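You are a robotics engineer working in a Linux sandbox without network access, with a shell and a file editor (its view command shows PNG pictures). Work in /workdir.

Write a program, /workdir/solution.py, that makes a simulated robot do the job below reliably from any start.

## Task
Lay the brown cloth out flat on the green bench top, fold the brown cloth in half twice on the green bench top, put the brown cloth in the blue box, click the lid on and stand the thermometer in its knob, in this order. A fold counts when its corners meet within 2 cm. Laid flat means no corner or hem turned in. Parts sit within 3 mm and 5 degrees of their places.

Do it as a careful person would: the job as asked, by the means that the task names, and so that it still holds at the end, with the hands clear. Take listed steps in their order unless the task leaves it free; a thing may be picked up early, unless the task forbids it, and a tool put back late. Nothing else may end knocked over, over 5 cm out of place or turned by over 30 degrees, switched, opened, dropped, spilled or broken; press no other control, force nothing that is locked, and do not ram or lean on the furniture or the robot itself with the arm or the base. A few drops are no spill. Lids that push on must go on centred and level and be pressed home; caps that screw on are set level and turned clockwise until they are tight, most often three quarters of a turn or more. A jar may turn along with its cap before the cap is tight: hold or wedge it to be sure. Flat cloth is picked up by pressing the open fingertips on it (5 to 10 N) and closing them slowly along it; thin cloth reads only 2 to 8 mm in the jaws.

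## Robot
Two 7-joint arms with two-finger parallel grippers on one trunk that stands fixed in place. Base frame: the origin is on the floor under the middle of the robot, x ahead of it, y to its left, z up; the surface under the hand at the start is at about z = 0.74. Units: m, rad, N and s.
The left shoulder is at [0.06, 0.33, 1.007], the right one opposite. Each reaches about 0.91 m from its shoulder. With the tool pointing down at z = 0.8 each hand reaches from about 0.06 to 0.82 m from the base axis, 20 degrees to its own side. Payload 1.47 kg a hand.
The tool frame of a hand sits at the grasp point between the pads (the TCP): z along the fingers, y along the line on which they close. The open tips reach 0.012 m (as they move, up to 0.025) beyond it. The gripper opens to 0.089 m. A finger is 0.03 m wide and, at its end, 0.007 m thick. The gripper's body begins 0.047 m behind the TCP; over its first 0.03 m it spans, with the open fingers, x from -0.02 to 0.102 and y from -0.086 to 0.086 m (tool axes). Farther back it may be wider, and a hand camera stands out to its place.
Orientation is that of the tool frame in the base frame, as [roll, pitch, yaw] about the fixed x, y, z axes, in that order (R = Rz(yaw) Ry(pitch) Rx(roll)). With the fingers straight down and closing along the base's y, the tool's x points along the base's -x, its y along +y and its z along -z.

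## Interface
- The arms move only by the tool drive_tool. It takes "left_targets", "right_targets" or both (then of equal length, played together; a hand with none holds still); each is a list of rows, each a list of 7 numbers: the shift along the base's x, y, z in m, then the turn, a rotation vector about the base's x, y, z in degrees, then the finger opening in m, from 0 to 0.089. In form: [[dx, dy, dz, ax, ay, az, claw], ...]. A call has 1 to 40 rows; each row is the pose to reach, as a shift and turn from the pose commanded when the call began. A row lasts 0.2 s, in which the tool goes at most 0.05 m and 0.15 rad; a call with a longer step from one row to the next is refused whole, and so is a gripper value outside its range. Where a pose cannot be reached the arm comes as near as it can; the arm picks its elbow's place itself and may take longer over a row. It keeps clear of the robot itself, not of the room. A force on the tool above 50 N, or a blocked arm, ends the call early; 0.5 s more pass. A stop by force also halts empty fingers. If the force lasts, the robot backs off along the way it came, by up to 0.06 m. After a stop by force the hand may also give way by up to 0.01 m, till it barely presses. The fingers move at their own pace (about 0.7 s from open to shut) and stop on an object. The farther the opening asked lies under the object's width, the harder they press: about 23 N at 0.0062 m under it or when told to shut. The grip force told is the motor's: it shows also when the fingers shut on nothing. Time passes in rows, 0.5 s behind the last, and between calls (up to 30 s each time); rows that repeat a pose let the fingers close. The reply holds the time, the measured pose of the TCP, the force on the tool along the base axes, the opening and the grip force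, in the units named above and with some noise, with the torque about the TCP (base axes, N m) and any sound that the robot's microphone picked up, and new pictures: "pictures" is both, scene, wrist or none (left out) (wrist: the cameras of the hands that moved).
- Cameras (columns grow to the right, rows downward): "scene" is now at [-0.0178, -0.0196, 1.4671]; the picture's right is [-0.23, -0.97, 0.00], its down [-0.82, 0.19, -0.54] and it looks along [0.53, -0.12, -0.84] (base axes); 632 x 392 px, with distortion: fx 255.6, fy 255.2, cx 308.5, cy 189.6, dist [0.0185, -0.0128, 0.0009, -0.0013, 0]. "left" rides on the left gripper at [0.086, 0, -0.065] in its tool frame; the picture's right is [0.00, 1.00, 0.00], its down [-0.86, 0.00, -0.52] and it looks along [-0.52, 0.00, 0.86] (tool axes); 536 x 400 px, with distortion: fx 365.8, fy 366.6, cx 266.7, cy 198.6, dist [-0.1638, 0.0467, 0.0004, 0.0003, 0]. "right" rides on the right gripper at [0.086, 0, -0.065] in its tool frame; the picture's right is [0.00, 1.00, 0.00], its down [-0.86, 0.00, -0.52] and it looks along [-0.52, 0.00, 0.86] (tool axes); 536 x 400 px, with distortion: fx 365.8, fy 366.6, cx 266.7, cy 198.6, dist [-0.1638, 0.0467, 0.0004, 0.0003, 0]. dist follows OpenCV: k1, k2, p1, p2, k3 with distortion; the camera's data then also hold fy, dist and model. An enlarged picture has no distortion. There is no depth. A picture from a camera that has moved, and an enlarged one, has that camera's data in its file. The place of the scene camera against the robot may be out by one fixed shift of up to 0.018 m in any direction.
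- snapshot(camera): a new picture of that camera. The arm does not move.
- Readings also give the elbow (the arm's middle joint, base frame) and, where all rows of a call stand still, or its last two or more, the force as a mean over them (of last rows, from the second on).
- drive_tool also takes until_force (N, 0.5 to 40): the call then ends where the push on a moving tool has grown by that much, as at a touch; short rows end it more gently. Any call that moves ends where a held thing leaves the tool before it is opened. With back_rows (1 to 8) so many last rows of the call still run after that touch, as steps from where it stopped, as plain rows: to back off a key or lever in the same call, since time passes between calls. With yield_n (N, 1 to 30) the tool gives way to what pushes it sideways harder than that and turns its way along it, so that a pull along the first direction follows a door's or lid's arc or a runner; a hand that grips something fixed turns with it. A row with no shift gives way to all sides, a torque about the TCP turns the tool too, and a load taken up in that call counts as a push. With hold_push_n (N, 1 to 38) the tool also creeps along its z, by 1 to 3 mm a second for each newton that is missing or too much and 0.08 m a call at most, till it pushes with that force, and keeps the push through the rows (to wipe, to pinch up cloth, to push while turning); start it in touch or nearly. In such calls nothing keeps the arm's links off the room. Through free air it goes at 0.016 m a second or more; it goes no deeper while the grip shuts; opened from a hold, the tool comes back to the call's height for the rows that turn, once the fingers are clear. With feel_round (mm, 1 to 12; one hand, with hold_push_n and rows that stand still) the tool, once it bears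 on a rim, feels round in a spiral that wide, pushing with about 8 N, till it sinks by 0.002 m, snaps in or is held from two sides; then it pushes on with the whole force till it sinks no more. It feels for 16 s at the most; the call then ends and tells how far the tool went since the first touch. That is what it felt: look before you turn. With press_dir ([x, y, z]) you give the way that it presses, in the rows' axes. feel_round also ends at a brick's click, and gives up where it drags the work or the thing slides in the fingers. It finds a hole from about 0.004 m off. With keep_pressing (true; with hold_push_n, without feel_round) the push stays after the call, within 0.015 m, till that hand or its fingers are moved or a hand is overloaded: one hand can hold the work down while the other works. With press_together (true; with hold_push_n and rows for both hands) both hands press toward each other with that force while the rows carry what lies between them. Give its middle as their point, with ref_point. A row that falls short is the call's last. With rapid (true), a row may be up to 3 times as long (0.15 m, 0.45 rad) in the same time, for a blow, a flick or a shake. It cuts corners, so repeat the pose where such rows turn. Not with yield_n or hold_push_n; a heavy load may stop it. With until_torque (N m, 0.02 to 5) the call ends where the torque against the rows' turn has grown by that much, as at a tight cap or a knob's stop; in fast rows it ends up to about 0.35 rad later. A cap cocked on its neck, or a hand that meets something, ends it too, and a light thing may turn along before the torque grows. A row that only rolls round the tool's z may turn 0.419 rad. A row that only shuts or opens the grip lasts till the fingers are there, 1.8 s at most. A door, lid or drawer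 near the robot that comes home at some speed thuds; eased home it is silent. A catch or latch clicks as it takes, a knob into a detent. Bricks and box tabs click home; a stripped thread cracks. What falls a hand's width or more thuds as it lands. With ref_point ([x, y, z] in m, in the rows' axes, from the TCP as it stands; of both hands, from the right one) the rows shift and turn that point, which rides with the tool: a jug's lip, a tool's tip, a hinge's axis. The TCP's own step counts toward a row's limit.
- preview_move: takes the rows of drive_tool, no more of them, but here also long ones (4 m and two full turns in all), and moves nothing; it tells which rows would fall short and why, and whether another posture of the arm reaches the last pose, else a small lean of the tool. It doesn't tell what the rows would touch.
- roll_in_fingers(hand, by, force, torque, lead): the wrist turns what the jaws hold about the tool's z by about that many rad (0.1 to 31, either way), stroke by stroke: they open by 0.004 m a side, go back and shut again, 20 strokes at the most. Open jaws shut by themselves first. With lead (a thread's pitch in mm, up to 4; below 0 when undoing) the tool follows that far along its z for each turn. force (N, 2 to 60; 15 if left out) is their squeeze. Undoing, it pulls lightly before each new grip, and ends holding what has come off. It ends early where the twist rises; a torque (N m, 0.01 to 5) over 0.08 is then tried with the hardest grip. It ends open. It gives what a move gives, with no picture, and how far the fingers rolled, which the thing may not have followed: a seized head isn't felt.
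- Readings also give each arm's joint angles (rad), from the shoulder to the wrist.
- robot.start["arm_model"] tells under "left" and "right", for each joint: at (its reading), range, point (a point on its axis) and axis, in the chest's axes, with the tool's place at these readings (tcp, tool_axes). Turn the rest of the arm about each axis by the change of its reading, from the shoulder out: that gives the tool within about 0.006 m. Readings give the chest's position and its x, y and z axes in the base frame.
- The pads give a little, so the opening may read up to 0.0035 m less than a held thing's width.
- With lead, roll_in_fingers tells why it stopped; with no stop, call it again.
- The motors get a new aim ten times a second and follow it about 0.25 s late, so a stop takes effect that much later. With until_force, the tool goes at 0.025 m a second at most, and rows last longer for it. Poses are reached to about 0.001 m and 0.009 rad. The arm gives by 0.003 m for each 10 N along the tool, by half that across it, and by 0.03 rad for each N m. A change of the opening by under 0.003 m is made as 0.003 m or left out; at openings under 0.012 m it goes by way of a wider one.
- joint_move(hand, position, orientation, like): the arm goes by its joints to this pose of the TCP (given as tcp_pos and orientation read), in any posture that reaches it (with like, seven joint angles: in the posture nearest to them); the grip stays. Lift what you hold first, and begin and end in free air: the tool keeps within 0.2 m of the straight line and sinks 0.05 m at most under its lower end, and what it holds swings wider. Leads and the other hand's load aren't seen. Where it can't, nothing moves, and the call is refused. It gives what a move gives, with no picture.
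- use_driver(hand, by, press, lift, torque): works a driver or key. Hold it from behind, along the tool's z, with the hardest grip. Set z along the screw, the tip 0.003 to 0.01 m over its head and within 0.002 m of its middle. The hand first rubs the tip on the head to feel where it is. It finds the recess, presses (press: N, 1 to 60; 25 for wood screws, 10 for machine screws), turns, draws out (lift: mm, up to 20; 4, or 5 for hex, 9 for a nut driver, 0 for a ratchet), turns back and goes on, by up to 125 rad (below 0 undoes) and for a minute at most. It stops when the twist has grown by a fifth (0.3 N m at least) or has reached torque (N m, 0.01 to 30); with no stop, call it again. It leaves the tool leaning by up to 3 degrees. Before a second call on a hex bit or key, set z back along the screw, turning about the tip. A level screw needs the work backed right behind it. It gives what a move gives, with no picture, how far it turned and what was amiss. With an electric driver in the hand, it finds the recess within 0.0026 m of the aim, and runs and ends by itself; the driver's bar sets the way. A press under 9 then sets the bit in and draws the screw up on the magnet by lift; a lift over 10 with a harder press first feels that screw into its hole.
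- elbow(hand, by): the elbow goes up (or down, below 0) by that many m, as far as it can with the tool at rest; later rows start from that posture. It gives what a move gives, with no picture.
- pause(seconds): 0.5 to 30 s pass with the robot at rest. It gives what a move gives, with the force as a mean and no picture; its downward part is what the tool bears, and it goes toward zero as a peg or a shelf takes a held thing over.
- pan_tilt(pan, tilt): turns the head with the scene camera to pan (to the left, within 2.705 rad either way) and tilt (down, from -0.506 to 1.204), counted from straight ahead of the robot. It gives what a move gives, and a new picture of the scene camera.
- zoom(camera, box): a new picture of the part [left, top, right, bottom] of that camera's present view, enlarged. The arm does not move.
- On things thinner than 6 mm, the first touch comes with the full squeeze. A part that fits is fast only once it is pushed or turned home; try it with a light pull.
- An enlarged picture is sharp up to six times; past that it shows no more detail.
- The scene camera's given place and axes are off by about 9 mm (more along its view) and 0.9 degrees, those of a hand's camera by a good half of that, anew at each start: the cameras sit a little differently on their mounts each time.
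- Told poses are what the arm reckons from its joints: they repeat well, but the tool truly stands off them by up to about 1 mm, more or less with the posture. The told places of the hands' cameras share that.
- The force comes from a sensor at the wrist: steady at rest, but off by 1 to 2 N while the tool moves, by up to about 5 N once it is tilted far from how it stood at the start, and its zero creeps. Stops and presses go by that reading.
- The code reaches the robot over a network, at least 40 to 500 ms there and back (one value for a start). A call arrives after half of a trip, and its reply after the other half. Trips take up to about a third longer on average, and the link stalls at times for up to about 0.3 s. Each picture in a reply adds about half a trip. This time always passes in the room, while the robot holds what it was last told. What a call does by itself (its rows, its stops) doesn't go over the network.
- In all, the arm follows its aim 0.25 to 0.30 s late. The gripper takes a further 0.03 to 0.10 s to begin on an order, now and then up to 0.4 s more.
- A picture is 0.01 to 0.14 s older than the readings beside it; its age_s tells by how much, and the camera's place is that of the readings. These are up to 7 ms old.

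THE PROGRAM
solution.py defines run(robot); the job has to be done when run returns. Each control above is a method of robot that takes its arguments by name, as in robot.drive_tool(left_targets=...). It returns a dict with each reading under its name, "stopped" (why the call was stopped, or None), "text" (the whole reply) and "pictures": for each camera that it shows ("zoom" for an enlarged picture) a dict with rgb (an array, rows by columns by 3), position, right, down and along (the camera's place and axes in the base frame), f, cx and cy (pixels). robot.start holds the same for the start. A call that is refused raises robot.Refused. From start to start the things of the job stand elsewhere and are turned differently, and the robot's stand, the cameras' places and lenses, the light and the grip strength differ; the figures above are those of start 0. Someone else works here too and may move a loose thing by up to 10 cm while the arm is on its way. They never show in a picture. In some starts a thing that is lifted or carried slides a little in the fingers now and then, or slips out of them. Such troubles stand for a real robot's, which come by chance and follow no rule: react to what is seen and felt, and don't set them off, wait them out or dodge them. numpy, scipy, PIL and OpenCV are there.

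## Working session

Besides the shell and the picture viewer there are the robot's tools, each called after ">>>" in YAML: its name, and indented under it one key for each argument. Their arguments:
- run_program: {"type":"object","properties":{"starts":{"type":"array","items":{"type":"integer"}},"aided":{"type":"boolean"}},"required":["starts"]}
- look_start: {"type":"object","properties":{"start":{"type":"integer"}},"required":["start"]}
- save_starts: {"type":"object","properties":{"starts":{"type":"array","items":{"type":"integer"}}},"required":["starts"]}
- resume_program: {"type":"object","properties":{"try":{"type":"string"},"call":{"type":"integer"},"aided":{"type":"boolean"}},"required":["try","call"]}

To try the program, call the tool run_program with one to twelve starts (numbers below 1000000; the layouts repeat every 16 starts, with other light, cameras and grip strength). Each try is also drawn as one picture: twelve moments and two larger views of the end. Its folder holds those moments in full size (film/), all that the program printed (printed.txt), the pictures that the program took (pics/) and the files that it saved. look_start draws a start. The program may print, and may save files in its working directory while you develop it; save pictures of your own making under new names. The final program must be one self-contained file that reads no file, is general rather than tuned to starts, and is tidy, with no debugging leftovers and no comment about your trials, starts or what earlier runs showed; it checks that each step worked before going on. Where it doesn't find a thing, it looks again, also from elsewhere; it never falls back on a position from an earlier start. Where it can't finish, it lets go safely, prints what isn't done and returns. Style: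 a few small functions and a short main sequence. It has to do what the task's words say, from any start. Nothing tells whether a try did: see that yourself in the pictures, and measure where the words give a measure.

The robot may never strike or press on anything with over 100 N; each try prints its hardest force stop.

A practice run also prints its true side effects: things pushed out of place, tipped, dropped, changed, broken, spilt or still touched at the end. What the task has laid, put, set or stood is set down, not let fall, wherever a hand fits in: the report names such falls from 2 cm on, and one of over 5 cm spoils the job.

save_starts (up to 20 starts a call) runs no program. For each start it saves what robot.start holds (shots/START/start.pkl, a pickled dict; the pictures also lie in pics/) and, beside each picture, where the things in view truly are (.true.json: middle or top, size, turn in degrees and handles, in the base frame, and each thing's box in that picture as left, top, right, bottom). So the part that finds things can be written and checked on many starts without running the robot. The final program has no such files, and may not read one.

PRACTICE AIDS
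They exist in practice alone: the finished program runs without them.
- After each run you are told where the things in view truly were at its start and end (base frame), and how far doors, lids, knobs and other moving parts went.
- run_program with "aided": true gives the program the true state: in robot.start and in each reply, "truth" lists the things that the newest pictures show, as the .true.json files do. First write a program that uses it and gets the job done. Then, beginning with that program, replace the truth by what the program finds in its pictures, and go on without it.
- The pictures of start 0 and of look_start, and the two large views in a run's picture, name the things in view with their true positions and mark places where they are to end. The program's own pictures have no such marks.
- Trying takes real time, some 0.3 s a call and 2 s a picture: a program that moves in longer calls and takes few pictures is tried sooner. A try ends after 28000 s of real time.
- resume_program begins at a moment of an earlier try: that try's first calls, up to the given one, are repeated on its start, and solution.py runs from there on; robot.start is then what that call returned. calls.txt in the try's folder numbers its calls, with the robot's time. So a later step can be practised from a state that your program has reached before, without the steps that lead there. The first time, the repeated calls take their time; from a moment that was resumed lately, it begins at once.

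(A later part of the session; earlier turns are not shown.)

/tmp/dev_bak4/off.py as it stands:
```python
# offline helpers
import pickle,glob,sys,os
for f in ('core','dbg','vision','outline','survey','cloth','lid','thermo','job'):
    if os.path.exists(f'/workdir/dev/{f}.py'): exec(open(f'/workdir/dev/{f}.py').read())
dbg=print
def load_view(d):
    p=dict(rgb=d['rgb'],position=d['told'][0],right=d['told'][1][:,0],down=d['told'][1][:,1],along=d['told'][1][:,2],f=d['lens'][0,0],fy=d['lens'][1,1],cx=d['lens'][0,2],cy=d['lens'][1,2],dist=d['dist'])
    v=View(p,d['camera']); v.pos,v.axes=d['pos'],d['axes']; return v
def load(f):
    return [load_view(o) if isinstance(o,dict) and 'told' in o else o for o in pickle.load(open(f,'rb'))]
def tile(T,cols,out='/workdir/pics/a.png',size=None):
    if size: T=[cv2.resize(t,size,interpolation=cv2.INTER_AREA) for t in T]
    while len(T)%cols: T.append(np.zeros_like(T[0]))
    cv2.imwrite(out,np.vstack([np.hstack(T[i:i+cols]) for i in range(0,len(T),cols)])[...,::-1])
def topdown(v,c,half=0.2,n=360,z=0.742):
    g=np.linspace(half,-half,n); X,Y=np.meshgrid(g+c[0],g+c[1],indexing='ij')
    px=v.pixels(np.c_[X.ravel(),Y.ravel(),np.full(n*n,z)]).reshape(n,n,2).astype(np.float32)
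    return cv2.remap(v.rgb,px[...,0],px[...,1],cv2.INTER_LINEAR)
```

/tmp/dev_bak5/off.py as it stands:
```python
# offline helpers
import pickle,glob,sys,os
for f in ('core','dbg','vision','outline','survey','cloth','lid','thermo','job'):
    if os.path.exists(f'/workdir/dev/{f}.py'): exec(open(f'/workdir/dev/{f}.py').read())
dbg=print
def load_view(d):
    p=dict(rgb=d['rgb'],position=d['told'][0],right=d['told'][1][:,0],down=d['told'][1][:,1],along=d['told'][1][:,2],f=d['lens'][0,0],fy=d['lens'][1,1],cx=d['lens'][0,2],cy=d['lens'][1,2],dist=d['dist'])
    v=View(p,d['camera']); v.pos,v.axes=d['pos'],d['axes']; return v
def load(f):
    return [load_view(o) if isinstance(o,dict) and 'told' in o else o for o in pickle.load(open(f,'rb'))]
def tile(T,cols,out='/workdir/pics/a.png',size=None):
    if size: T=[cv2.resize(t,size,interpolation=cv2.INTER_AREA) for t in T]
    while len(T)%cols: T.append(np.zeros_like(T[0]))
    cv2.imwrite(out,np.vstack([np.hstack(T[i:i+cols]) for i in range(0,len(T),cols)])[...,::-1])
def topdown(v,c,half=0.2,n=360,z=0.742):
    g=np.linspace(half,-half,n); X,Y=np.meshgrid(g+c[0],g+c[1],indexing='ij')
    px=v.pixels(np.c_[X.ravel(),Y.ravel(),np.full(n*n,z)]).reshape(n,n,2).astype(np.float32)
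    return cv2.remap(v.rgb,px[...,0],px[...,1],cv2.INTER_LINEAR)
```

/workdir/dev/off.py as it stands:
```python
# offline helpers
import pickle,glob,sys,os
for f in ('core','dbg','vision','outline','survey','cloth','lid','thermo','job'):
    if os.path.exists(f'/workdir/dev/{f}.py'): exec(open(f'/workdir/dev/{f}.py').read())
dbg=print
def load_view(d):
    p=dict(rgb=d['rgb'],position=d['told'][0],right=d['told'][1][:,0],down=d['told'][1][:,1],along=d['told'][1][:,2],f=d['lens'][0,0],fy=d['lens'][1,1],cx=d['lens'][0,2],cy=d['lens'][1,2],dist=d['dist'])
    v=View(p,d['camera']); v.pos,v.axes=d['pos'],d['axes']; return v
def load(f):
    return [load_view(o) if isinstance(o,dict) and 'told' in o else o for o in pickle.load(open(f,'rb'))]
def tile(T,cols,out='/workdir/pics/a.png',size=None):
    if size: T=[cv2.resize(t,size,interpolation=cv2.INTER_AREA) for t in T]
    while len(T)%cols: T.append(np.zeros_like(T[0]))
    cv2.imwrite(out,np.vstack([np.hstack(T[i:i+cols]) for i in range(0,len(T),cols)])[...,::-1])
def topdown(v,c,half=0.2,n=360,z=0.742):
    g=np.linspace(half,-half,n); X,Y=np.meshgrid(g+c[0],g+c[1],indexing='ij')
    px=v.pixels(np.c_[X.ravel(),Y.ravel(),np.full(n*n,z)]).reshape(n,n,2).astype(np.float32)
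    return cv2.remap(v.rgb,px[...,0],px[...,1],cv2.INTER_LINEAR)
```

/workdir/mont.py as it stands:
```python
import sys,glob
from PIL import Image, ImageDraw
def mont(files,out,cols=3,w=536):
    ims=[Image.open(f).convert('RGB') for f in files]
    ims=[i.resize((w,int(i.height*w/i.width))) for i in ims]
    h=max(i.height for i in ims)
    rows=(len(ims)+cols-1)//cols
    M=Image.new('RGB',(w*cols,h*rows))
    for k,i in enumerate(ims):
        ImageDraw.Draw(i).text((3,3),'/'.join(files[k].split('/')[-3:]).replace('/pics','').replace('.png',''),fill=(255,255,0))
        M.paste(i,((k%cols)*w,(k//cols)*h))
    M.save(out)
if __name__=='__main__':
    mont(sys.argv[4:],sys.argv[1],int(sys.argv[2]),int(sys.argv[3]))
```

```bash
cd /workdir && cat dev/outline.py && sed -n 1,145p dev/vision.py
```

```text
# ------------------------------------------------------------------ the cloth's outline

SPACING = 0.002
FULL = 0.325           # the side of the flat cloth's outline


def cloth_outline(view):
    """The cloth's outline on the bench, counter-clockwise, a point every SPACING; None if it isn't in view."""
    found = blobs(grown(grown(view.mask("brown"), 2), -2), 300)
    if not found:
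        return None
    line = view.on_plane(sharpen(view, found[0], (1, -1, 0)), BENCH + 0.002)
    line = gaussian_filter1d(line, 1.5, axis=0, mode="wrap")
    if cv2.contourArea(np.float32(line), oriented=True) < 0:
        line = line[::-1]
    line = np.vstack([line, line[:1]])
    run = np.r_[0, np.cumsum(np.linalg.norm(np.diff(line, axis=0), axis=1))]
    return np.column_stack([np.interp(np.arange(0, run[-1], SPACING), run, c) for c in line.T])


def bend(line, span):
    """The left turn, in degrees, between the chords to `span` points behind and ahead."""
    behind, ahead = line - np.roll(line, span, 0), np.roll(line, -span, 0) - line
    return wrapped(heading(ahead.T) - heading(behind.T))


def roughness(view, line):
    """For each outline point, how strongly the shading changes just inside it: about 0 on flat cloth, 1 on folds."""
    shade = np.log(cv2.GaussianBlur(view.rgb[..., 0].astype(np.float32), (0, 0), 1.5) + 4)
    scale = view.lens[0, 0] / np.linalg.norm(view.pos - at(line.mean(0), BENCH)) / 1000
    creases = np.hypot(*np.gradient(shade)) * scale * grown(view.mask("brown"), -4)
    chord = np.roll(line, -5, 0) - np.roll(line, 5, 0)
    inward = across(chord.T).T / np.maximum(np.linalg.norm(chord, axis=1, keepdims=True), 1e-6)
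    samples = []
    for depth in np.arange(0.004, 0.026, 0.002):
        where = view.pixels(np.column_stack([line + depth * inward, np.full(len(line), BENCH)])).astype(np.float32)
        samples.append(cv2.remap(creases.astype(np.float32), where[None, :, 0], where[None, :, 1], cv2.INTER_LINEAR)[0])
    return np.minimum(gaussian_filter1d(np.max(samples, axis=0), 3, mode="wrap") / 0.08, 1)


def tips(line, rough):
    """The outline's outward tips, each with its two edges' directions and how unlike a free corner it looks."""
    turning = bend(line, 8)
    found = []
    for i in np.flatnonzero((turning > 30) & (turning == maximum_filter1d(turning, 17, mode="wrap"))):
        point = lambda k: line[(i + k) % len(line)]
        ahead, behind = unit(point(14) - point(3)), unit(point(-14) - point(-3))
        angle = np.degrees(np.arccos(ahead @ behind))
        crooked = sum(np.degrees(np.arccos(np.clip(unit(point(24 * s) - point(13 * s)) @ e, -1, 1)))
                      for s, e in ((1, ahead), (-1, behind)))
        doubt = abs(angle - 90) / 45 + min(crooked, 60) / 120 + 1.5 * rough[np.arange(i - 15, i + 16) % len(line)].mean()
        found.append(SimpleNamespace(index=i, pos=point(0), ahead=ahead, behind=behind, doubt=doubt))
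    return found


def quadrangle(line):
    """The four-sided figure that the outline's straight stretches make, counter-clockwise."""
    rough = cv2.boxPoints(cv2.minAreaRect(np.float32(line))).astype(float)
    rough = rough[np.argsort(heading((rough - rough.mean(0)).T))]
    sides = []
    for a, b in zip(rough, np.roll(rough, -1, 0)):
        along, inward = (line - a) @ (b - a) / np.sum((b - a) ** 2), (line - a) @ across(unit(b - a))
        near = line[(abs(along - 0.5) < 0.42) & (inward < 0.04)]
        if len(near) < 10:
            return rough
        fit = cv2.fitLine(np.float32(near * 1000), cv2.DIST_HUBER, 1.5, 0.01, 0.01)[:, 0]
        sides.append(np.r_[across(fit[:2]), across(fit[:2]) @ fit[2:] / 1000])
    pairs = np.stack([np.roll(sides, 1, 0), sides], 1)
    return np.linalg.solve(pairs[..., :2], pairs[..., 2:])[..., 0]


def shape_of(view, line):
    """The cloth as it lies: its outline, the fitted corners, and how well it fills that figure."""
    corners = quadrangle(line)
    sides = np.linalg.norm(np.roll(corners, -1, 0) - corners, axis=1)
    off = np.array([cv2.pointPolygonTest(np.float32(corners), (float(x), float(y)), True) for x, y in line])
    blunt = np.array([np.linalg.norm(line - c, axis=1).min() for c in corners])
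    rough = roughness(view, line)
    return SimpleNamespace(line=line, rough=rough, tips=tips(line, rough), corners=corners, sides=sides, middle=corners.mean(0),
                           blunts=blunt, blunt=blunt.max(), dent=off.max(), bulge=-off.min(), area=cv2.contourArea(np.float32(line)))


def inside(cloth, point):
    """How far a point lies inside the cloth's outline."""
    return cv2.pointPolygonTest(np.float32(cloth.line), (float(point[0]), float(point[1])), True)


def square_round(cloth):
    """The corners of the full-size square that holds the outline and runs along most of its smooth stretches."""
    tangents = heading((np.roll(cloth.line, -4, 0) - np.roll(cloth.line, 4, 0)).T)

    def two_sides(angle):
        run = cloth.line @ direction(angle)
        weight = (1 - 0.7 * cloth.rough) * (abs(wrapped(tangents - angle + 90, 180)) < 20)
        middles = np.linspace(run.max() - FULL / 2, run.min() + FULL / 2, 60)
        scores = np.exp(-((abs(run - middles[:, None]) - FULL / 2) / 0.005) ** 2) @ weight
        return scores.max(), middles[scores.argmax()] * direction(angle)

    fits = np.array([two_sides(angle) for angle in range(180)], object).reshape(2, 90, 2).sum(0)
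    angle = np.argmax(fits[:, 0])
    return slab(np.r_[fits[angle, 1], angle], FULL, 0)[:, :2]

# ------------------------------------------------------------------ pictures

class View:
    """A picture with its camera; `mount` (shift, then turn, in camera axes) corrects the camera's told place."""

    def __init__(self, picture, camera, mount=np.zeros(6)):
        self.camera, self.rgb = camera, np.asarray(picture["rgb"])
        self.told = np.array(picture["position"], float), Rot.from_matrix(
            np.column_stack([picture[k] for k in ("right", "down", "along")])).as_matrix()
        f = picture["f"]
        self.lens = np.array([[f, 0, picture["cx"]], [0, picture.get("fy", f), picture["cy"]], [0, 0, 1.0]])
        self.dist = np.array(picture.get("dist", np.zeros(5)), float)
        self.correct(mount)
        smooth = cv2.GaussianBlur(self.rgb.astype(np.float32), (0, 0), 0.9) + 4
        red, blue = np.log(smooth[..., 0] / smooth[..., 1]), np.log(smooth[..., 2] / smooth[..., 1])
        greenish = (red < -0.1) & (blue < 0.02) & (red + blue < -0.25) & (smooth[..., 1] > 40)
        bench = np.median(smooth[greenish], axis=0) if greenish.mean() > 0.01 else np.array([105, 137, 118.0])
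        self.red, self.blue = red - np.log(bench[0] / bench[1]), blue - np.log(bench[2] / bench[1])
        self.bright = smooth[..., 1] / bench[1]

    def correct(self, mount):
        pos, axes = self.told
        self.pos, self.axes = pos + axes @ mount[:3], axes @ Rot.from_rotvec(mount[3:]).as_matrix()

    def mask(self, colour):
        red, blue, bright = self.red, self.blue, self.bright
        return {"green": (abs(red) < 0.12) & (abs(blue) < 0.16) & (bright > 0.3),
                "blue": (blue > 0.3) & (blue - red > 0.3),
                "brown": (red > 0.22) & (red - blue > 0.3) & (bright > 0.1),
                "dark": (red > 0.1) & (blue > 0.05) & (abs(red - blue) < 0.25) & (bright < 0.85),
                "white": (red > 0.12) & (abs(red - blue - 0.1) < 0.22) & (bright > 1.0)}[colour]

    def flat(self, pixels):
        """Pixels as points of the undistorted picture plane at distance 1."""
        pixels = np.asarray(pixels, float).reshape(-1, 1, 2)
        return cv2.undistortPointsIter(pixels, self.lens, self.dist, None, None, (3, 20, 1e-8)).reshape(-1, 2)

    def project(self, points):
        local = (np.atleast_2d(points) - self.pos) @ self.axes
        return local[:, :2] / np.maximum(local[:, 2:], 0.01)

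    def through_lens(self, flat):
        rays = np.column_stack([np.clip(flat, -1.4, 1.4), np.ones(len(flat))])
        return cv2.projectPoints(rays, np.zeros(3), np.zeros(3), self.lens, self.dist)[0].reshape(-1, 2)

    def pixels(self, points):
        return self.through_lens(self.project(points))

    def on_plane(self, pixels, z):
        """Where the rays through these pixels meet the level plane at height z, as x and y."""
        flat = self.flat(pixels)
        rays = np.column_stack([flat, np.ones(len(flat))]) @ self.axes.T
        return (self.pos + rays * ((z - self.pos[2]) / np.minimum(rays[:, 2:], -1e-3)))[:, :2]

    def region(self, points):
        """The mask of the pixels that the hull of these points covers."""
        hull = cv2.convexHull(np.float32(self.project(points)))[:, 0]
        rim = self.through_lens(np.linspace(hull, np.roll(hull, -1, 0), 100, axis=1).reshape(-1, 2))
        return cv2.fillPoly(np.zeros(self.rgb.shape[:2], np.uint8), [rim.round().astype(np.int32)], 1) > 0


def grown(mask, by):
    kernel = cv2.getStructuringElement(cv2.MORPH_ELLIPSE, (2 * abs(by) + 1,) * 2)
    return (cv2.dilate if by > 0 else cv2.erode)(mask.astype(np.uint8), kernel) > 0


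def blobs(mask, least=20):
    """The outer contours of a mask, the largest first."""
    found = cv2.findContours(mask.astype(np.uint8), cv2.RETR_EXTERNAL, cv2.CHAIN_APPROX_NONE)[0]
    return [c[:, 0] for c in sorted(found, key=cv2.contourArea, reverse=True) if cv2.contourArea(c) >= least]


def sharpen(view, contour, weights):
    """Moves contour points along their normals to where the weighted colour falls off outward."""
    tangent = (np.roll(contour, -4, 0) - np.roll(contour, 4, 0)).astype(float)
    outward = tangent[:, ::-1] * [1, -1] / np.maximum(np.linalg.norm(tangent, axis=1, keepdims=True), 1e-6)
    outward *= np.sign(cv2.contourArea(contour, oriented=True))
    steps = np.arange(-3, 3.6, 0.5)
    where = (contour[:, None] + outward[:, None] * steps[:, None]).astype(np.float32)
    channel = cv2.GaussianBlur(view.rgb.astype(np.float32) @ np.float32(weights), (0, 0), 0.7)
    fall = np.maximum(-np.diff(cv2.remap(channel, where[..., 0], where[..., 1], cv2.INTER_LINEAR)), 0) ** 3 + 1e-6
    return contour + outward * (fall @ (steps[1:] - 0.25) / fall.sum(1))[:, None]


def largest(mask, least, name):
    """The contour of the mask's largest blob, small gaps closed."""
    found = blobs(grown(grown(mask, 2), -2), least)
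    if not found:
        raise Failed("the %s is not where it was looked for" % name)
    return found[0]


def edge_points(view, contour, weights, beside=None):
    """The contour's sub-pixel points in the picture plane, where it lies next to the colour `beside`."""
    rows, columns = view.rgb.shape[:2]
    keep = (contour.min(1) > 4) & (contour[:, 0] < columns - 5) & (contour[:, 1] < rows - 5)
    if beside:
        keep &= grown(grown(view.mask(beside), -2), 7)[contour[:, 1], contour[:, 0]]
    if keep.sum() < 30:
        raise Failed("too little of an outline shows")
    return view.flat(sharpen(view, contour, weights)[keep][::3])


def slab(place, size, *heights):
    """The corners of a rectangle or square at place (x, y, yaw in degrees), at each of these heights."""
    half = np.array([direction(place[2]), direction(place[2] + 90)]) * np.reshape(size, (-1, 1)) / 2
    return np.array([at(place[:2] + np.dot(signs, half), z) for z in heights
                     for signs in ((1, 1), (-1, 1), (-1, -1), (1, -1))])


def rings(centre, profile, frame=Rot.identity()):
    """Points round a turned shape, given as (height along the frame's z, radius) pairs."""
    circle = direction(np.arange(0, 360, 10)).T
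    return centre + frame.apply(np.vstack([np.column_stack([r * circle, np.full(36, z)]) for z, r in profile]))


def outside(view, points, solid):
    """How far, in pixels, picture-plane points lie outside the silhouette of a convex solid."""
    shown = view.project(solid)
    hull = shown[cv2.convexHull(shown.astype(np.float32), returnPoints=False)[:, 0]]
    normals = (np.roll(hull, -1, 0) - hull)[:, ::-1] * [1, -1]
    normals /= np.maximum(np.linalg.norm(normals, axis=1, keepdims=True), 1e-12)
    return (points @ normals.T - (hull * normals).sum(1)).max(1) * view.lens[0, 0]



def robust_fit(residuals, start, scale, noise=0.5):
    """The values that bring most residuals near zero, and the mean misfit that is left."""
    for loss, width in (("soft_l1", 5.0), ("cauchy", noise)):
        start = least_squares(residuals, start, loss=loss, f_scale=width, x_scale=scale, max_nfev=40).x
    return start, np.minimum(np.abs(residuals(start)), 4).mean()


def fit_shape(shape, sightings, guess, turns=(0,), noise=0.5):
    """The x, y and yaw for which the silhouette of shape(place) fits these (view, edge points), and the misfit."""
    residuals = lambda place: np.concatenate([outside(view, points, shape(place)) for view, points in sightings])
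    fits = [robust_fit(residuals, np.r_[guess[:2], turn], [0.01, 0.01, 5], noise) for turn in turns]
    return min(fits, key=lambda fit: fit[1])


def gap(a, b):
    """The distance between two convex outlines, seen from above; below zero where they overlap."""
    ways = direction(np.arange(0, 360, 5))
    return ((np.atleast_2d(a)[:, :2] @ ways).min(0) - (np.atleast_2d(b)[:, :2] @ ways).max(0)).max()
```

```bash
cd /workdir && python3 dig.py 038 | cut -c1-260 | head -150; cat /tmp/seq.py | head -60; cat folds.py
```

```text
== 038_start0
   VARIANT {'tiltl': 12, 'insetl': 0.003} /workdir/runs/038_start0 0
   VARIANT {'apex': 1, 'bite4': 0.04} /workdir/runs/038_start0 0
    -> open 0.33 diag 202 z[0, 1, 0, 1] | 014 018 024 | STAGE -1 real 55
    0.0 4.2 2.3 FAILED a move was cut short: stopped in row 5 (left hand): the held thing left the tool; the commanded pose is now the measured on
    -> open 0.38 diag 158 z[4, 14, 6, 0] | 023 021 017 | STAGE -1 real 194
    2.3/9.5 -> open 0.96 diag 444 z[0, 0, 7, 0] | 009 008 005 | STAGE -3 real 308
    -> open 0.97 diag 448 z[0, 0, 7, 0] | 009 006 003 | STAGE -2 real 332
    -> open 0.98 diag 448 z[0, 0, 4, 0] | 009 006 003 | STAGE 0 real 372
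    2.3/2.3 -> pairs 8 | 007 004 004 | STAGE 1 real 471
    4.9/4.9 -> all 20 | 005 004 001 | STAGE 2 real 591
    2.7 -> box open 0.31 diag 50 z[97, 91, 58, 61] top 0.838
== 038_start1
   VARIANT {'tiltl': 0, 'insetl': -0.009} /workdir/runs/038_start1 1
   VARIANT {'apex': 2, 'bite4': 0.04} /workdir/runs/038_start1 1
    -> open 0.37 diag 203 z[0, 3, 0, 1] | 096 082 015 | STAGE -1 real 90
    2.0/6.4 -> open 0.84 diag 418 z[0, 0, 0, 0] | 006 009 018 | STAGE -3 real 200
    -> open 0.86 diag 414 z[0, 0, 0, 0] | 006 005 007 | STAGE -3 real 224
    -> open 0.9 diag 425 z[0, 0, 19, 0] | 006 005 015 | STAGE -3 real 244
    -> open 0.91 diag 431 z[0, 0, 18, 0] | 005 003 016 | STAGE -1 real 265
    2.9/2.0 -> open 0.89 diag 407 z[3, 1, 13, 9] | 010 020 006 | STAGE -3 real 376
    -> open 0.98 diag 451 z[4, 0, 13, 0] | 004 003 005 | STAGE 0 real 400
    2.3/2.3 -> pairs 11 | 004 003 003 | STAGE 1 real 508
    3.2/2.9 9.3 -> open 0.29 diag 78 z[0, 0, 0, 9] | 039 036 014 | STAGE -1 real 685
    3.2 2.3 -> open 0.25 diag 148 z[1, 8, 0, 5] | 027 019 012 | STAGE -1 real 872
    2.3 3.2 -> open 0.38 diag 185 z[0, 0, 0, 3] | 040 023 035 | STAGE -1 real 1052
    2.3 1.7 FAILED a move was cut short: stopped in row 7 (right hand): the held thing left the tool; the commanded pose is now the measured o
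    FAILED the cloth does not come out neat
== 038_start2
   VARIANT {'tiltl': 20, 'insetl': 0.004} /workdir/runs/038_start2 2
   VARIANT {'apex': 1, 'bite4': 0.04} /workdir/runs/038_start2 2
    -> open 0.35 diag 205 z[0, 6, 0, 0] | 036 062 019 | STAGE -1 real 84
    2.0 0.0 2.4 -> open 0.81 diag 367 z[0, 7, 0, 7] | 014 016 025 | STAGE -3 real 248
    -> open 0.91 diag 408 z[0, 1, 4, 7] | 018 013 008 | STAGE -1 real 273
    2.4/2.4 -> open 0.93 diag 406 z[3, 1, 14, 5] | 009 011 008 | STAGE -3 real 367
    -> open 0.96 diag 430 z[5, 1, 15, 6] | 019 014 004 | STAGE -2 real 391
    -> open 0.96 diag 431 z[4, 1, 15, 6] | 020 015 005 | STAGE -1 real 435
    2.8/2.0 -> open 0.95 diag 414 z[7, 0, 15, 6] | 011 008 012 | STAGE -3 real 514
    -> open 0.98 diag 435 z[8, 0, 15, 6] | 008 007 003 | STAGE -2 real 537
    -> open 0.98 diag 435 z[8, 0, 15, 4] | 010 007 003 | STAGE 0 real 575
    2.4/2.4 -> pairs 17 | 006 004 004 | STAGE 1 real 659
    2.8/3.6 -> all 25 | 013 011 008 | STAGE 2 real 783
    3.2 -> box all 50 top 0.822
== 038_start3
   VARIANT {'tiltl': 12, 'insetl': 0.003} /workdir/runs/038_start3 3
   VARIANT {'apex': 2, 'bite4': 0.04} /workdir/runs/038_start3 3
    -> open 0.29 diag 179 z[0, 0, 0, 1] | 026 047 019 | STAGE -1 real 81
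    1.9 3.7 -> open 0.62 diag 287 z[3, 0, 0, 0] | 021 014 005 | STAGE -1 real 227
    0.0/2.8 1.9 -> open 0.92 diag 418 z[0, 0, 4, 18] | 021 014 017 | STAGE -3 real 376
    -> open 0.95 diag 420 z[0, 0, 5, 18] | 021 015 005 | STAGE -1 real 402
    1.9/3.7 -> open 0.93 diag 413 z[0, 0, 1, 18] | 022 015 005 | STAGE -3 real 497
    -> open 0.97 diag 425 z[0, 0, 4, 18] | 020 014 006 | STAGE -3 real 523
    -> open 0.96 diag 428 z[0, 0, 4, 18] | 020 014 004 | STAGE -2 real 546
    -> open 0.97 diag 438 z[0, 0, 3, 14] | 013 009 005 | STAGE 0 real 580
    2.5/2.5 -> pairs 42 | 002 001 008 | STAGE 1 real 671
    3.1/4.0 -> all 29 | 015 010 013 | STAGE -1 real 810
    1.2 2.8 4.0 -> open 0.26 diag 270 z[3, 1, 3, 3] | 026 023 016 | STAGE -1 real 994
    2.5/4.0 FAILED the cloth does not come out neat
== 038_start4
   VARIANT {'tiltl': 0, 'insetl': -0.009} /workdir/runs/038_start4 4
   VARIANT {'apex': 1, 'bite4': 0.04} /workdir/runs/038_start4 4
    -> open 0.33 diag 199 z[0, 0, 1, 1] | 024 034 016 | STAGE -1 real 50
    1.6 0.0 2.9 2.0 -> open 0.7 diag 324 z[0, 2, 2, 0] | 010 020 010 | STAGE -3 real 223
    -> open 0.81 diag 349 z[0, 2, 3, 7] | 019 012 010 | STAGE -3 real 246
    -> open 0.82 diag 378 z[0, 2, 3, 12] | 027 018 009 | STAGE -1 real 276
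    3.2/1.6 2.3 -> open 0.98 diag 451 z[0, 0, 8, 13] | 003 002 005 | STAGE 0 real 406
    2.3/2.3 FAILED the left hand fell short of its aim
    -> pairs 15 | 003 001 008 | STAGE 1 real 493
    5.6/3.6 -> all 29 | 009 008 011 | STAGE 2 real 673
    7.5 -> box all 35 top 0.819
== 038_start5
   VARIANT {'tiltl': 20, 'insetl': 0.004} /workdir/runs/038_start5 5
   VARIANT {'apex': 2, 'bite4': 0.04} /workdir/runs/038_start5 5
    -> open 0.3 diag 187 z[0, 8, 0, 1] | 036 040 016 | STAGE -1 real 75
    2.1 7.3 -> open 0.3 diag 187 z[0, 8, 0, 1] | 008 007 019 | STAGE -3 real 191
    -> open 0.3 diag 187 z[0, 8, 0, 1] | 017 016 005 | STAGE -3 real 213
    -> open 0.3 diag 187 z[0, 8, 0, 1] | 018 016 005 | STAGE -1 real 235
    2.3/2.3 -> open 0.3 diag 187 z[0, 8, 0, 1] | 012 010 004 | STAGE -3 real 324
    -> open 0.3 diag 187 z[0, 8, 0, 1] | 012 010 004 | STAGE -2 real 348
    -> open 0.3 diag 187 z[0, 8, 0, 1] | 005 003 004 | STAGE 0 real 370
    2.9/2.9 -> open 0.3 diag 187 z[0, 8, 0, 1] | 004 002 005 | STAGE 1 real 457
    4.4/4.7 -> open 0.3 diag 187 z[0, 8, 0, 1] | 014 013 009 | STAGE -1 real 593
    2.1 2.3 -> open 0.3 diag 187 z[0, 8, 0, 1] | 033 022 041 | STAGE -1 real 758
    3.1/2.1 -> open 0.3 diag 187 z[0, 8, 0, 1] | 017 016 010 | STAGE -3 real 841
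    FAILED the cloth does not come out neat
== 038_start6
   VARIANT {'tiltl': 12, 'insetl': 0.003} /workdir/runs/038_start6 6
   VARIANT {'apex': 1, 'bite4': 0.04} /workdir/runs/038_start6 6
    -> open 0.33 diag 152 z[0, 11, 0, 1] | 041 042 019 | STAGE -1 real 51
    1.6 2.6 7.7 -> open 0.92 diag 396 z[0, 2, 0, 9] | 007 005 008 | STAGE -3 real 208
    -> open 0.97 diag 448 z[0, 2, 0, 9] | 008 006 005 | STAGE -3 real 228
    -> open 0.98 diag 448 z[0, 2, 0, 9] | 005 005 004 | STAGE 0 real 247
    1.9/2.6 -> pairs 7 | 010 009 008 | STAGE 1 real 340
    2.9/2.6 3.5 -> all 60 | 021 016 009 | STAGE -1 real 506
    1.9 2.6 -> open 0.44 diag 59 z[5, 1, 3, 8] | 040 034 014 | STAGE -1 real 653
    2.6 2.6 -> open 0.63 diag 292 z[0, 2, 5, 8] | 011 009 019 | STAGE -1 real 780
    2.6/0.0 1.9 -> open 0.98 diag 447 z[0, 0, 2, 8] | 007 004 004 | STAGE 0 real 905
    2.6/2.6 -> pairs 37 | 025 019 008 | STAGE -1 real 990
    2.6/1.9 -> open 0.54 diag 223 z[0, 0, 1, 0] | 107 073 010 | STAGE -1 real 1070
    1.9/2.6 FAILED the cloth does not come out neat
== 038_start7
   VARIANT {'tiltl': 0, 'insetl': -0.009} /workdir/runs/038_start7 7
   VARIANT {'apex': 2, 'bite4': 0.04} /workdir/runs/038_start7 7
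    -> open 0.31 diag 192 z[0, 0, 0, 1] | 018 020 013 | STAGE -1 real 89
    2.6 4.5 -> open 0.31 diag 192 z[0, 0, 0, 1] | 013 011 020 | STAGE -3 real 221
    -> open 0.31 diag 192 z[0, 0, 0, 1] | 015 012 021 | STAGE -1 real 241
    2.6/2.9 -> open 0.31 diag 192 z[0, 0, 0, 1] | 005 005 018 | STAGE -3 real 327
    -> open 0.31 diag 192 z[0, 0, 0, 1] | 019 013 007 | STAGE -3 real 353
    -> open 0.92 diag 393 z[0, 0, 0, 4] | 018 012 006 | STAGE -1 real 383
    2.9/1.6 2.6 -> open 0.97 diag 449 z[1, 0, 17, 15] | 005 005 003 | STAGE 0 real 505
    2.6/2.6 -> open 0.51 diag 293 z[3, 3, 16, 0] | 007 005 006 | STAGE 1 real 603
    4.8/9.0 -> open 0.51 diag 293 z[3, 3, 16, 0] | 016 010 021 | STAGE -1 real 762
    1.6 7.0 2.9 -> open 0.51 diag 293 z[3, 3, 16, 0] | 038 017 038 | STAGE -1 real 968
    2.9 2.9 -> open 0.51 diag 293 z[3, 3, 16, 0] | 023 019 030 | STAGE -1 real 1135
    3.2 2.9 FAILED the cloth does not come out neat
== 038_start8
   VARIANT {'tiltl': 20, 'insetl': 0.004} /workdir/runs/038_start8 8
   VARIANT {'apex': 1, 'bite4': 0.04} /workdir/runs/038_start8 8
    -> open 0.31 diag 185 z[0, 2, 0, 1] | 031 036 018 | STAGE -1 real 59
    1.2 1.9 3.7 FAILED the left hand fell short of its aim
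    -> open 0.42 diag 188 z[0, 6, 2, 0] | 044 035 016 | STAGE -1 real 231
    2.5 2.5 -> open 0.73 diag 229 z[0, 0, 0, 0] | 105 070 010 | STAGE -3 real 394
    -> open 0.8 diag 229 z[0, 0, 0, 0] | 075 051 009 | STAGE -1 real 423
    2.5 2.5 FAILED a move was cut short: stopped in row 8 (right hand): the held thing left the tool; the commanded pose is now the measured o
    -> open 0.4 diag 61 z[0, 0, 11, 3] | 036 027 007 | STAGE -1 real 559
    1.9 1.5 2.5 FAILED a move was cut short: stopped in row 8 (left hand): the held thing left the tool; the commanded pose is now the measured on
    -> open 0.37 diag 155 z[0, 20, 0, 19] | 040 035 019 | STAGE -1 real 749
    10.5 2.5 -> open 0.86 diag 334 z[0, 4, 6, 20] | 020 014 011 | STAGE -3 real 910
    -> open 0.87 diag 340 z[0, 3, 7, 19] | 020 014 011 | STAGE -3 real 931
    -> open 0.86 diag 340 z[0, 3, 5, 19] | 020 014 018 | STAGE -1 real 950
    2.8/2.5 -> open 0.95 diag 393 z[0, 0, 6, 4] | 042 031 005 | STAGE -3 real 1030
    -> open 0.98 diag 434 z[0, 0, 6, 19] | 019 014 003 | STAGE -2 real 1052
    FAILED the cloth does not come out neat
== 038_start9
   VARIANT {'tiltl': 12, 'insetl': 0.003} /workdir/runs/038_start9 9
   VARIANT {'apex': 2, 'bite4': 0.04} /workdir/runs/038_start9 9
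    -> open 0.32 diag 197 z[0, 3, 2, 1] | 045 031 018 | STAGE -1 real 57
    2.3 2.3 FAILED a move was cut short: stopped in row 6 (right hand): the held thing left the tool; the commanded pose is now the measured o
    -> open 0.39 diag 191 z[0, 0, 0, 2] | 017 009 005 | STAGE -1 real 212
    2.3 2.3 -> open 0.59 diag 35 z[0, 0, 0, 2] | 099 056 024 | STAGE -1 real 380
    2.3 2.1 -> open 0.59 diag 273 z[0, 12, 0, 2] | 026 021 024 | STAGE -1 real 536
    2.1 2.3 -> open 0.8 diag 292 z[0, 4, 1, 4] | 026 024 009 | STAGE -3 real 660
    -> open 0.87 diag 376 z[0, 2, 1, 5] | 010 009 012 | STAGE -3 real 683
    -> open 0.87 diag 392 z[0, 5, 0, 6] | 007 006 006 | STAGE -1 real 709
    2.3/1.7 FAILED the cloth has slipped out of the fingers
    -> open 0.41 diag 86 z[8, 2, 1, 0] | 070 048 032 | STAGE -1 real 817
    2.7 6.3 -> open 0.79 diag 341 z[10, 1, 5, 25] | 018 013 006 | STAGE -3 real 960
    -> open 0.79 diag 341 z[11, 1, 5, 27] | 019 015 007 | STAGE -1 real 978
    2.7 2.7 FAILED a move was cut short: stopped in row 8 (right hand): the held thing left the tool; the commanded pose is now the measured o
    -> open 0.33 diag 125 z[13, 0, 0, 11] | 042 037 016 | STAGE -1 real 1106
# seq.py COLS PX run:from-to ... : states with the pinches really taken (from the log) and true corners
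exec(open('/workdir/dev/off.py').read())
import ast
T=[]; n=int(sys.argv[2])
for a in sys.argv[3:]:
    r,rg=(a.split(':')+['1-99'])[:2]; lo,hi=map(int,rg.split('-'))
    L=open(f'runs/{r}/log.txt').read().split('SEEN')[1:]
    for k,(f,part) in enumerate(zip(sorted(glob.glob(f'runs/{r}/*_cloth.pkl')),L),1):
        if not lo<=k<=hi: continue
        v,line,tr=load(f)
        c=(line.max(0)+line.min(0))/2; half=0.19
        im=topdown(v,c,half,n); im=np.clip((im.astype(float)-25)*1.4,0,255).astype(np.uint8)
        px=lambda q:(int((half-(q[1]-c[1]))/2/half*n),int((half-(q[0]-c[0]))/2/half*n))
        if tr and 'own_corners' in tr:
            for j,Pt in enumerate(tr['own_corners']):
                p=px(v.on_plane(v.pixels([Pt]),0.742)[0])
                cv2.circle(im,p,2,(255,0,0),-1); cv2.putText(im,'%d z%d'%(j,(Pt[2]-0.741)*1000),(p[0]-25,p[1]-6+(18 if j%2 else 0)),0,0.38,(255,255,255),1)
        for l in part.split('\n'):
            if re.match(r'\[\d+\] go<pinch',l):
                for h,x,y,yaw,w in re.findall(r'\| (l|r) \[([-\d.]+), ([-\d.]+), [-\d.]+\] y(-?\d+) .*? w([\d.]+)',l):
                    p=np.array([float(x),float(y)]); d=direction(float(yaw)+90); e=across(d)
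                    for s in(-1,1): cv2.line(im,px(p+s*d*float(w)/2-0.012*e),px(p+s*d*float(w)/2+0.012*e),(0,255,255) if h=='l' else (255,0,255),1)
        st=re.search(r'STAGE (\S+)',part)
        cv2.putText(im,'%s #%d s%s %s'%(r.replace('_start','_'),k,st and st.group(1),'FAIL' if 'FAILED' in part.split('DONE')[0] else ''),(3,12),0,0.4,(255,255,0),1); T.append(im)
tile(T,int(sys.argv[1]))
# folds.py RUNNO... : true corner offsets after each fold
import sys,re,glob,ast,numpy as np
np.set_printoptions(precision=0,suppress=True)
for r in sys.argv[1:]:
  for d in sorted(glob.glob(f'/workdir/runs/{r}_*'),key=lambda d:int(d.split('start')[1])):
    st=None;prev=None;k=None;w='';var=''
    for l in open(d+'/log.txt'):
        if re.match(r'\[\d+\] pinch<',l): w+=' '+'/'.join('%.1f'%(float(x)*1000) for x in re.findall(r' w(0\.\d+)',l))
        if 'TRUE cloth  [' in l:
            k=np.array(ast.literal_eval(re.search(r'\[\[.*\]\]',l).group(0)))*1000
            if len(k)<4: continue
            D=np.linalg.norm(k[:,None]-k,axis=2); D2=np.linalg.norm(k[:,None,:2]-k[:,:2],axis=2); name=d.split('/')[-1]
            if st==0:
                o=np.argsort(prev[:,0]); b=sorted(o[:2],key=lambda i:prev[i,1]); t=sorted(o[2:],key=lambda i:prev[i,1])
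                a=np.array([np.cos(np.radians(-60)),np.sin(np.radians(-60))]); e=np.array([-a[1],a[0]])
                u=(prev[t[1]]+prev[b[1]]-prev[t[0]]-prev[b[0]])[:2]; u/=np.linalg.norm(u); w+=' shear %3.0f %3.0f'%tuple((prev[t[i],:2]-prev[b[i],:2])@u for i in(0,1))
                print('%-12s fold1%s  top-bottom long (R,L): %3.0f %3.0f  sideways %3.0f %3.0f  z top %s bottom %s  3D %.0f'%(name,w,*[(k[t[i],:2]-k[b[i],:2])@a for i in(0,1)],*[(k[t[i],:2]-k[b[i],:2])@e for i in(0,1)],k[t,2]-741,k[b,2]-741,max(D[t[0],b[0]],D[t[1],b[1]])))
                order=[t[0],b[0],b[1],t[1]]
            elif st in(1,2) and 'order' in dir():
                q=k[order]-k[order].mean(0)
                print('%-12s %s%s  bottom..top x %s y %s z %s  3D %.0f 2D %.0f'%(name,'fold2' if st==1 else 'box  ' if k[:,2].min()>790 else 'miss ',w,q[:,0],q[:,1],k[order,2]-k[:,2].min(),D.max(),D2.max()),var)
            st=None;w=''
        if l.startswith('VARIANT'): var+=re.search(r'{.*}',l).group(0).replace("'",'').replace(': ','=')
        if l.startswith('STAGE'): st=int(l.split()[1]); prev=k; w=''
```

```bash
cd /workdir && python3 folds.py 037 038 | cut -c1-200; cat /tmp/stagepics.py; cat dev/e15.py; grep -n "STAGE\|^\[[0-9]*\] .*see_cloth.*zoom" runs/038_start6/log.txt | cut -c1-100 | head -14;  grep -n "STAGE\|^\[[0-9]*\] .*see_cloth.*zoom" runs/038_start0/log.txt | cut -c1-100 | head -16
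```

```text
037_start1   fold1 2.3/2.3 shear  -7   3  top-bottom long (R,L):  -0   2  sideways  -2  -4  z top [10.  0.] bottom [3. 0.]  3D 7
037_start1   fold2 4.1/4.1  bottom..top x [-12.   7.   4.   0.] y [-5.  4.  1. -1.] z [0. 0. 0. 2.]  3D 21 2D 21 
037_start1   box   3.5  bottom..top x [17. -4. -7. -7.] y [-10.   8.   8.  -4.] z [0. 0. 2. 6.]  3D 30 2D 30 
037_start4   fold1 2.3/2.3 shear   1   7  top-bottom long (R,L):   2 -24  sideways  12  15  z top [7. 0.] bottom [0. 0.]  3D 28
037_start4   fold2 3.6/5.6  bottom..top x [-8. 14. -7.  2.] y [  7.  12. -16.  -2.] z [0. 6. 0. 0.]  3D 36 2D 35 
037_start5   fold1 2.9/2.9 shear  -1  -6  top-bottom long (R,L):   3   3  sideways  -4  -9  z top [13.  6.] bottom [0. 1.]  3D 14
037_start5   fold2 3.9/3.6  bottom..top x [-15.  11.  12.  -9.] y [  9.   9.  -3. -16.] z [0. 5. 6. 9.]  3D 32 2D 32 
037_start5   box   3.6  bottom..top x [-5. -1. -0.  7.] y [  7.   1.   4. -13.] z [ 0.  3.  6. 11.]  3D 26 2D 23 
037_start6   fold1 2.6/2.6 shear  -3  -8  top-bottom long (R,L):   3   2  sideways  -3  -5  z top [1. 4.] bottom [0. 0.]  3D 6
037_start6   fold2 3.8/4.5  bottom..top x [-7.  2.  3.  1.] y [-4.  4. -1.  0.] z [0. 1. 6. 8.]  3D 12 2D 12 
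037_start6   box   4.8  bottom..top x [ -6. -18.  16.  10.] y [ 14.  12. -13. -13.] z [1. 0. 0. 5.]  3D 42 2D 42 
037_start7   fold1 2.9/2.9 shear   3  -4  top-bottom long (R,L):  -4   3  sideways   1  -9  z top [16.  8.] bottom [0. 6.]  3D 17
037_start7   fold2 1.9/3.5  bottom..top x [-9.  7.  8. -6.] y [-2.  4.  2. -4.] z [0. 0. 5. 6.]  3D 18 2D 17 
037_start7   box   3.8  bottom..top x [-3.  0. -3.  5.] y [  8.   2.   3. -12.] z [ 0.  3. 11.  9.]  3D 23 2D 22 
037_start9   fold1 2.3/2.3 shear  -2  -9  top-bottom long (R,L): -11   1  sideways -11 -14  z top [0. 6.] bottom [1. 4.]  3D 16
037_start9   fold2 2.1/8.4  bottom..top x [  2.   5.   7. -13.] y [ 10.   4.  -2. -12.] z [0. 2. 6. 7.]  3D 28 2D 27 
037_start9   fold1 2.3/2.3 shear  -4 -13  top-bottom long (R,L):   6  -2  sideways  -2  -8  z top [ 3. 14.] bottom [2. 0.]  3D 16
037_start9   fold2 4.8/6.1  bottom..top x [-4.  5.  4. -4.] y [-3.  6. -2. -0.] z [ 0.  0.  0. 16.]  3D 19 2D 13 
037_start9   box   4.0  bottom..top x [ 9.  1. -1. -9.] y [  4.   4.   6. -16.] z [ 0.  2.  4. 16.]  3D 31 2D 27 
037_start10  fold1 2.4/2.8 shear  -1  -5  top-bottom long (R,L):  -0   1  sideways  -4  -6  z top [3. 6.] bottom [0. 2.]  3D 8
037_start10  fold2 3.5/10.1  bottom..top x [  2. -22.  18.   2.] y [-44.  20.  84. -60.] z [0. 0. 0. 0.]  3D 144 2D 144 
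037_start10  fold1 2.4/2.4 shear   6   2  top-bottom long (R,L):  12   3  sideways   2   3  z top [0. 3.] bottom [1. 2.]  3D 12
037_start10  fold2 5.3/2.4 5.9  bottom..top x [-12.   9.   9.  -7.] y [-4.  5.  7. -7.] z [0. 3. 8. 7.]  3D 25 2D 24 
037_start10  box   4.6  bottom..top x [  8.   1. -10.   2.] y [-9.  6.  8. -6.] z [ 0.  2. 10. 10.]  3D 27 2D 25 
037_start11  fold1 2.5/2.5 shear  -7  -8  top-bottom long (R,L):   3   0  sideways  -6  -6  z top [3. 5.] bottom [0. 0.]  3D 8
037_start11  fold2 5.3/5.6  bottom..top x [-6.  2.  3.  0.] y [-2.  2. -0.  1.] z [0. 0. 1. 8.]  3D 10 2D 9 
037_start11  box   3.6  bottom..top x [ 5.  0.  1. -6.] y [ 3.  4.  0. -8.] z [0. 3. 5. 9.]  3D 18 2D 16 
038_start0   fold1 2.3/2.3 shear  -1  -7  top-bottom long (R,L):   3   3  sideways  -5  -7  z top [1. 2.] bottom [0. 0.]  3D 8
038_start0   fold2 4.9/4.9  bottom..top x [ -1.   8.   5. -11.] y [-4. -4.  8. -0.] z [0. 0. 2. 4.]  3D 20 2D 19 {tiltl=12, insetl=0.003}{apex=1, bite4=0.04}
038_start0   box   2.7  bottom..top x [ 16.  21. -25. -12.] y [-43.  -8.  37.  14.] z [39. 33.  0.  3.]  3D 98 2D 90 {tiltl=12, insetl=0.003}{apex=1, bite4=0.04}
038_start1   fold1 2.3/2.3 shear  -3   7  top-bottom long (R,L):  -3   1  sideways  -4  -2  z top [17.  5.] bottom [7. 3.]  3D 11
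038_start1   fold2 3.2/2.9 9.3  bottom..top x [ -9.  -6.  41. -27.] y [-25.  35.  35. -44.] z [0. 9. 0. 0.]  3D 104 2D 104 {tiltl=0, insetl=-0.009}{apex=2, bite4=0.04}
038_start2   fold1 2.4/2.4 shear -10 -18  top-bottom long (R,L):  -8   2  sideways  -2  -7  z top [22.  3.] bottom [7. 0.]  3D 17
038_start2   fold2 2.8/3.6  bottom..top x [-12.  10.  12.  -9.] y [-4.  2.  4. -2.] z [0. 0. 1. 0.]  3D 25 2D 25 {tiltl=20, insetl=0.004}{apex=1, bite4=0.04}
038_start2   box   3.2  bottom..top x [ 24.   2. -12. -13.] y [-22.   4.  12.   5.] z [0. 4. 1. 6.]  3D 50 2D 50 {tiltl=20, insetl=0.004}{apex=1, bite4=0.04}
038_start3   fold1 2.5/2.5 shear -12  23  top-bottom long (R,L):  26   3  sideways -32   2  z top [ 0. 15.] bottom [ 0. 12.]  3D 42
038_start3   fold2 3.1/4.0  bottom..top x [ 1.  5. -2. -3.] y [ -6.  12.   4. -10.] z [ 0. 11. 27. 15.]  3D 29 2D 24 {tiltl=12, insetl=0.003}{apex=2, bite4=0.04}
038_start4   fold1 2.3/2.3 shear  -4  -6  top-bottom long (R,L):   1  -2  sideways  -5  -9  z top [ 0. 15.] bottom [0. 3.]  3D 15
038_start4   fold2 5.6/3.6  bottom..top x [ -6.   9.   9. -11.] y [ 1.  5. -2. -4.] z [ 1.  0.  2. 19.]  3D 29 2D 22 {tiltl=0, insetl=-0.009}{apex=1, bite4=0.04}
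038_start4   box   7.5  bottom..top x [13.  2. -7. -8.] y [-16.   5.  13.  -1.] z [ 4.  0.  0. 18.]  3D 35 2D 35 {tiltl=0, insetl=-0.009}{apex=1, bite4=0.04}
038_start5   fold1 2.9/2.9 shear  40 -76  top-bottom long (R,L):  80 124  sideways 197  50  z top [8. 0.] bottom [0. 1.]  3D 213
038_start5   fold2 4.4/4.7  bottom..top x [ 102. -108.  -50.   56.] y [-43. -72.  99.  17.] z [8. 0. 1. 0.]  3D 213 2D 213 {tiltl=20, insetl=0.004}{apex=2, bite4=0.04}
038_start6   fold1 1.9/2.6 shear   4  13  top-bottom long (R,L):   1   3  sideways   5   7  z top [5. 1.] bottom [3. 0.]  3D 7
038_start6   fold2 2.9/2.6 3.5  bottom..top x [-24.  -3.  21.   7.] y [-19.  -9.  21.   8.] z [0. 0. 1. 0.]  3D 60 2D 60 {tiltl=12, insetl=0.003}{apex=1, bite4=0.04}
038_start6   fold1 2.6/2.6 shear  -9  -3  top-bottom long (R,L): -26   6  sideways -27 -19  z top [0. 4.] bottom [0. 2.]  3D 37
038_start7   fold1 2.6/2.6 shear   1  -0  top-bottom long (R,L):  38   3  sideways -34 -10  z top [16.  3.] bottom [0. 3.]  3D 53
038_start7   fold2 4.8/9.0  bottom..top x [-147. -137.  145.  138.] y [-89. -39.  68.  61.] z [16.  0.  3.  3.]  3D 332 2D 332 {tiltl=0, insetl=-0.009}{apex=2, bite4=0.04}
038_start10  fold1 2.4/2.4 shear   5   6  top-bottom long (R,L):  -1   4  sideways  -0   1  z top [ 3. 16.] bottom [ 0. 11.]  3D 7
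038_start10  fold2 5.6/3.5  bottom..top x [-10.   3.   3.   4.] y [ 2. -2. -0. -0.] z [0. 0. 2. 7.]  3D 16 2D 14 {tiltl=0, insetl=-0.009}{apex=1, bite4=0.04}
038_start10  box   3.8  bottom..top x [ 8.  7. -6. -9.] y [-24.   0.  12.  12.] z [10.  1.  0. 12.]  3D 41 2D 40 {tiltl=0, insetl=-0.009}{apex=1, bite4=0.04}
038_start11  fold1 2.5/2.5 shear   2   1  top-bottom long (R,L):   0   2  sideways  -4  -7  z top [1. 2.] bottom [0. 0.]  3D 7
038_start11  fold2 4.5/3.6  bottom..top x [  1.   6.   6. -12.] y [  6.   6.  -2. -11.] z [3. 4. 1. 0.]  3D 25 2D 25 {tiltl=20, insetl=0.004}{apex=2, bite4=0.04}
import sys,glob,re,os
out=[]
for run in sys.argv[2:]:
    run,which=(run.split(':')+['-1'])[:2]
    fs=sorted(glob.glob(f'/workdir/runs/{run}/pics/*.png')); s=''.join(os.path.basename(f)[4] for f in fs)
    if sys.argv[1]=='box':
        m=list(re.finditer('zszsrrrrsrsrsz',s))[-1]; i=m.start()
        out+=[fs[i+k] for k in (0,4,5,6,7,13)]
    else:
        m=list(re.finditer('zsr(?:l?r)+?slrslrsz',s))[int(which)]; i,j=m.start(),m.end()
        out+=[fs[k] for k in (i+2,i+6,i+5,i+10,j-9,j-1)]
print(' '.join(out))
P=dict(tilt=12,inset=0.001,bite4=0.042,off=0.003,off2=0.0,jaw2=0.04,film=True,drag=0.11,rounds=4,diag=0.037,jaw=0.036,brush=3)
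P.update(__P__)
def run(robot):
    rig,world=dbg_resume(robot,__S__)
    try: pack_cloth(rig,world)
    except Failed: see_cloth(rig,world)
55:[40] zoom<see_cloth<pack_cloth zoom t=48.1 4.43 times
58:STAGE -1 real 51
90:[65] zoom<see_cloth<pack_cloth zoom t=111.4 3.27 times
94:STAGE -3 real 208
105:[72] zoom<see_cloth<pack_cloth zoom t=125.0 3.33 times
109:STAGE -3 real 228
120:[79] zoom<see_cloth<pack_cloth zoom t=138.5 3.51 times
123:STAGE 0 real 247
142:[94] zoom<see_cloth<pack_cloth zoom t=176.5 3.14 times
145:STAGE 1 real 340
170:[115] zoom<see_cloth<pack_cloth zoom t=237.4 5.64 times
173:STAGE -1 real 506
201:[136] zoom<see_cloth<pack_cloth zoom t=286.4 4.46 times
204:STAGE -1 real 653
55:[40] zoom<see_cloth<pack_cloth zoom t=50.0 5.26 times
58:STAGE -1 real 55
90:[66] zoom<see_cloth<pack_cloth zoom t=112.5 3.85 times
93:STAGE -1 real 194
116:[82] zoom<see_cloth<pack_cloth zoom t=156.2 3.71 times
120:STAGE -3 real 308
131:[89] zoom<see_cloth<pack_cloth zoom t=171.3 3.47 times
134:STAGE -2 real 332
146:[100] zoom<see_cloth<pack_cloth zoom t=200.4 3.42 times
149:STAGE 0 real 372
168:[115] zoom<see_cloth<pack_cloth zoom t=241.1 4.28 times
171:STAGE 1 real 471
192:[132] zoom<see_cloth<pack_cloth zoom t=291.8 7.07 times
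195:STAGE 2 real 591
```

```bash
cd /workdir && python3 mont.py pics/a.png 5 380 $(python3 /tmp/stagepics.py f2 038_start0 038_start4) && echo ok
```

```text
ok
```

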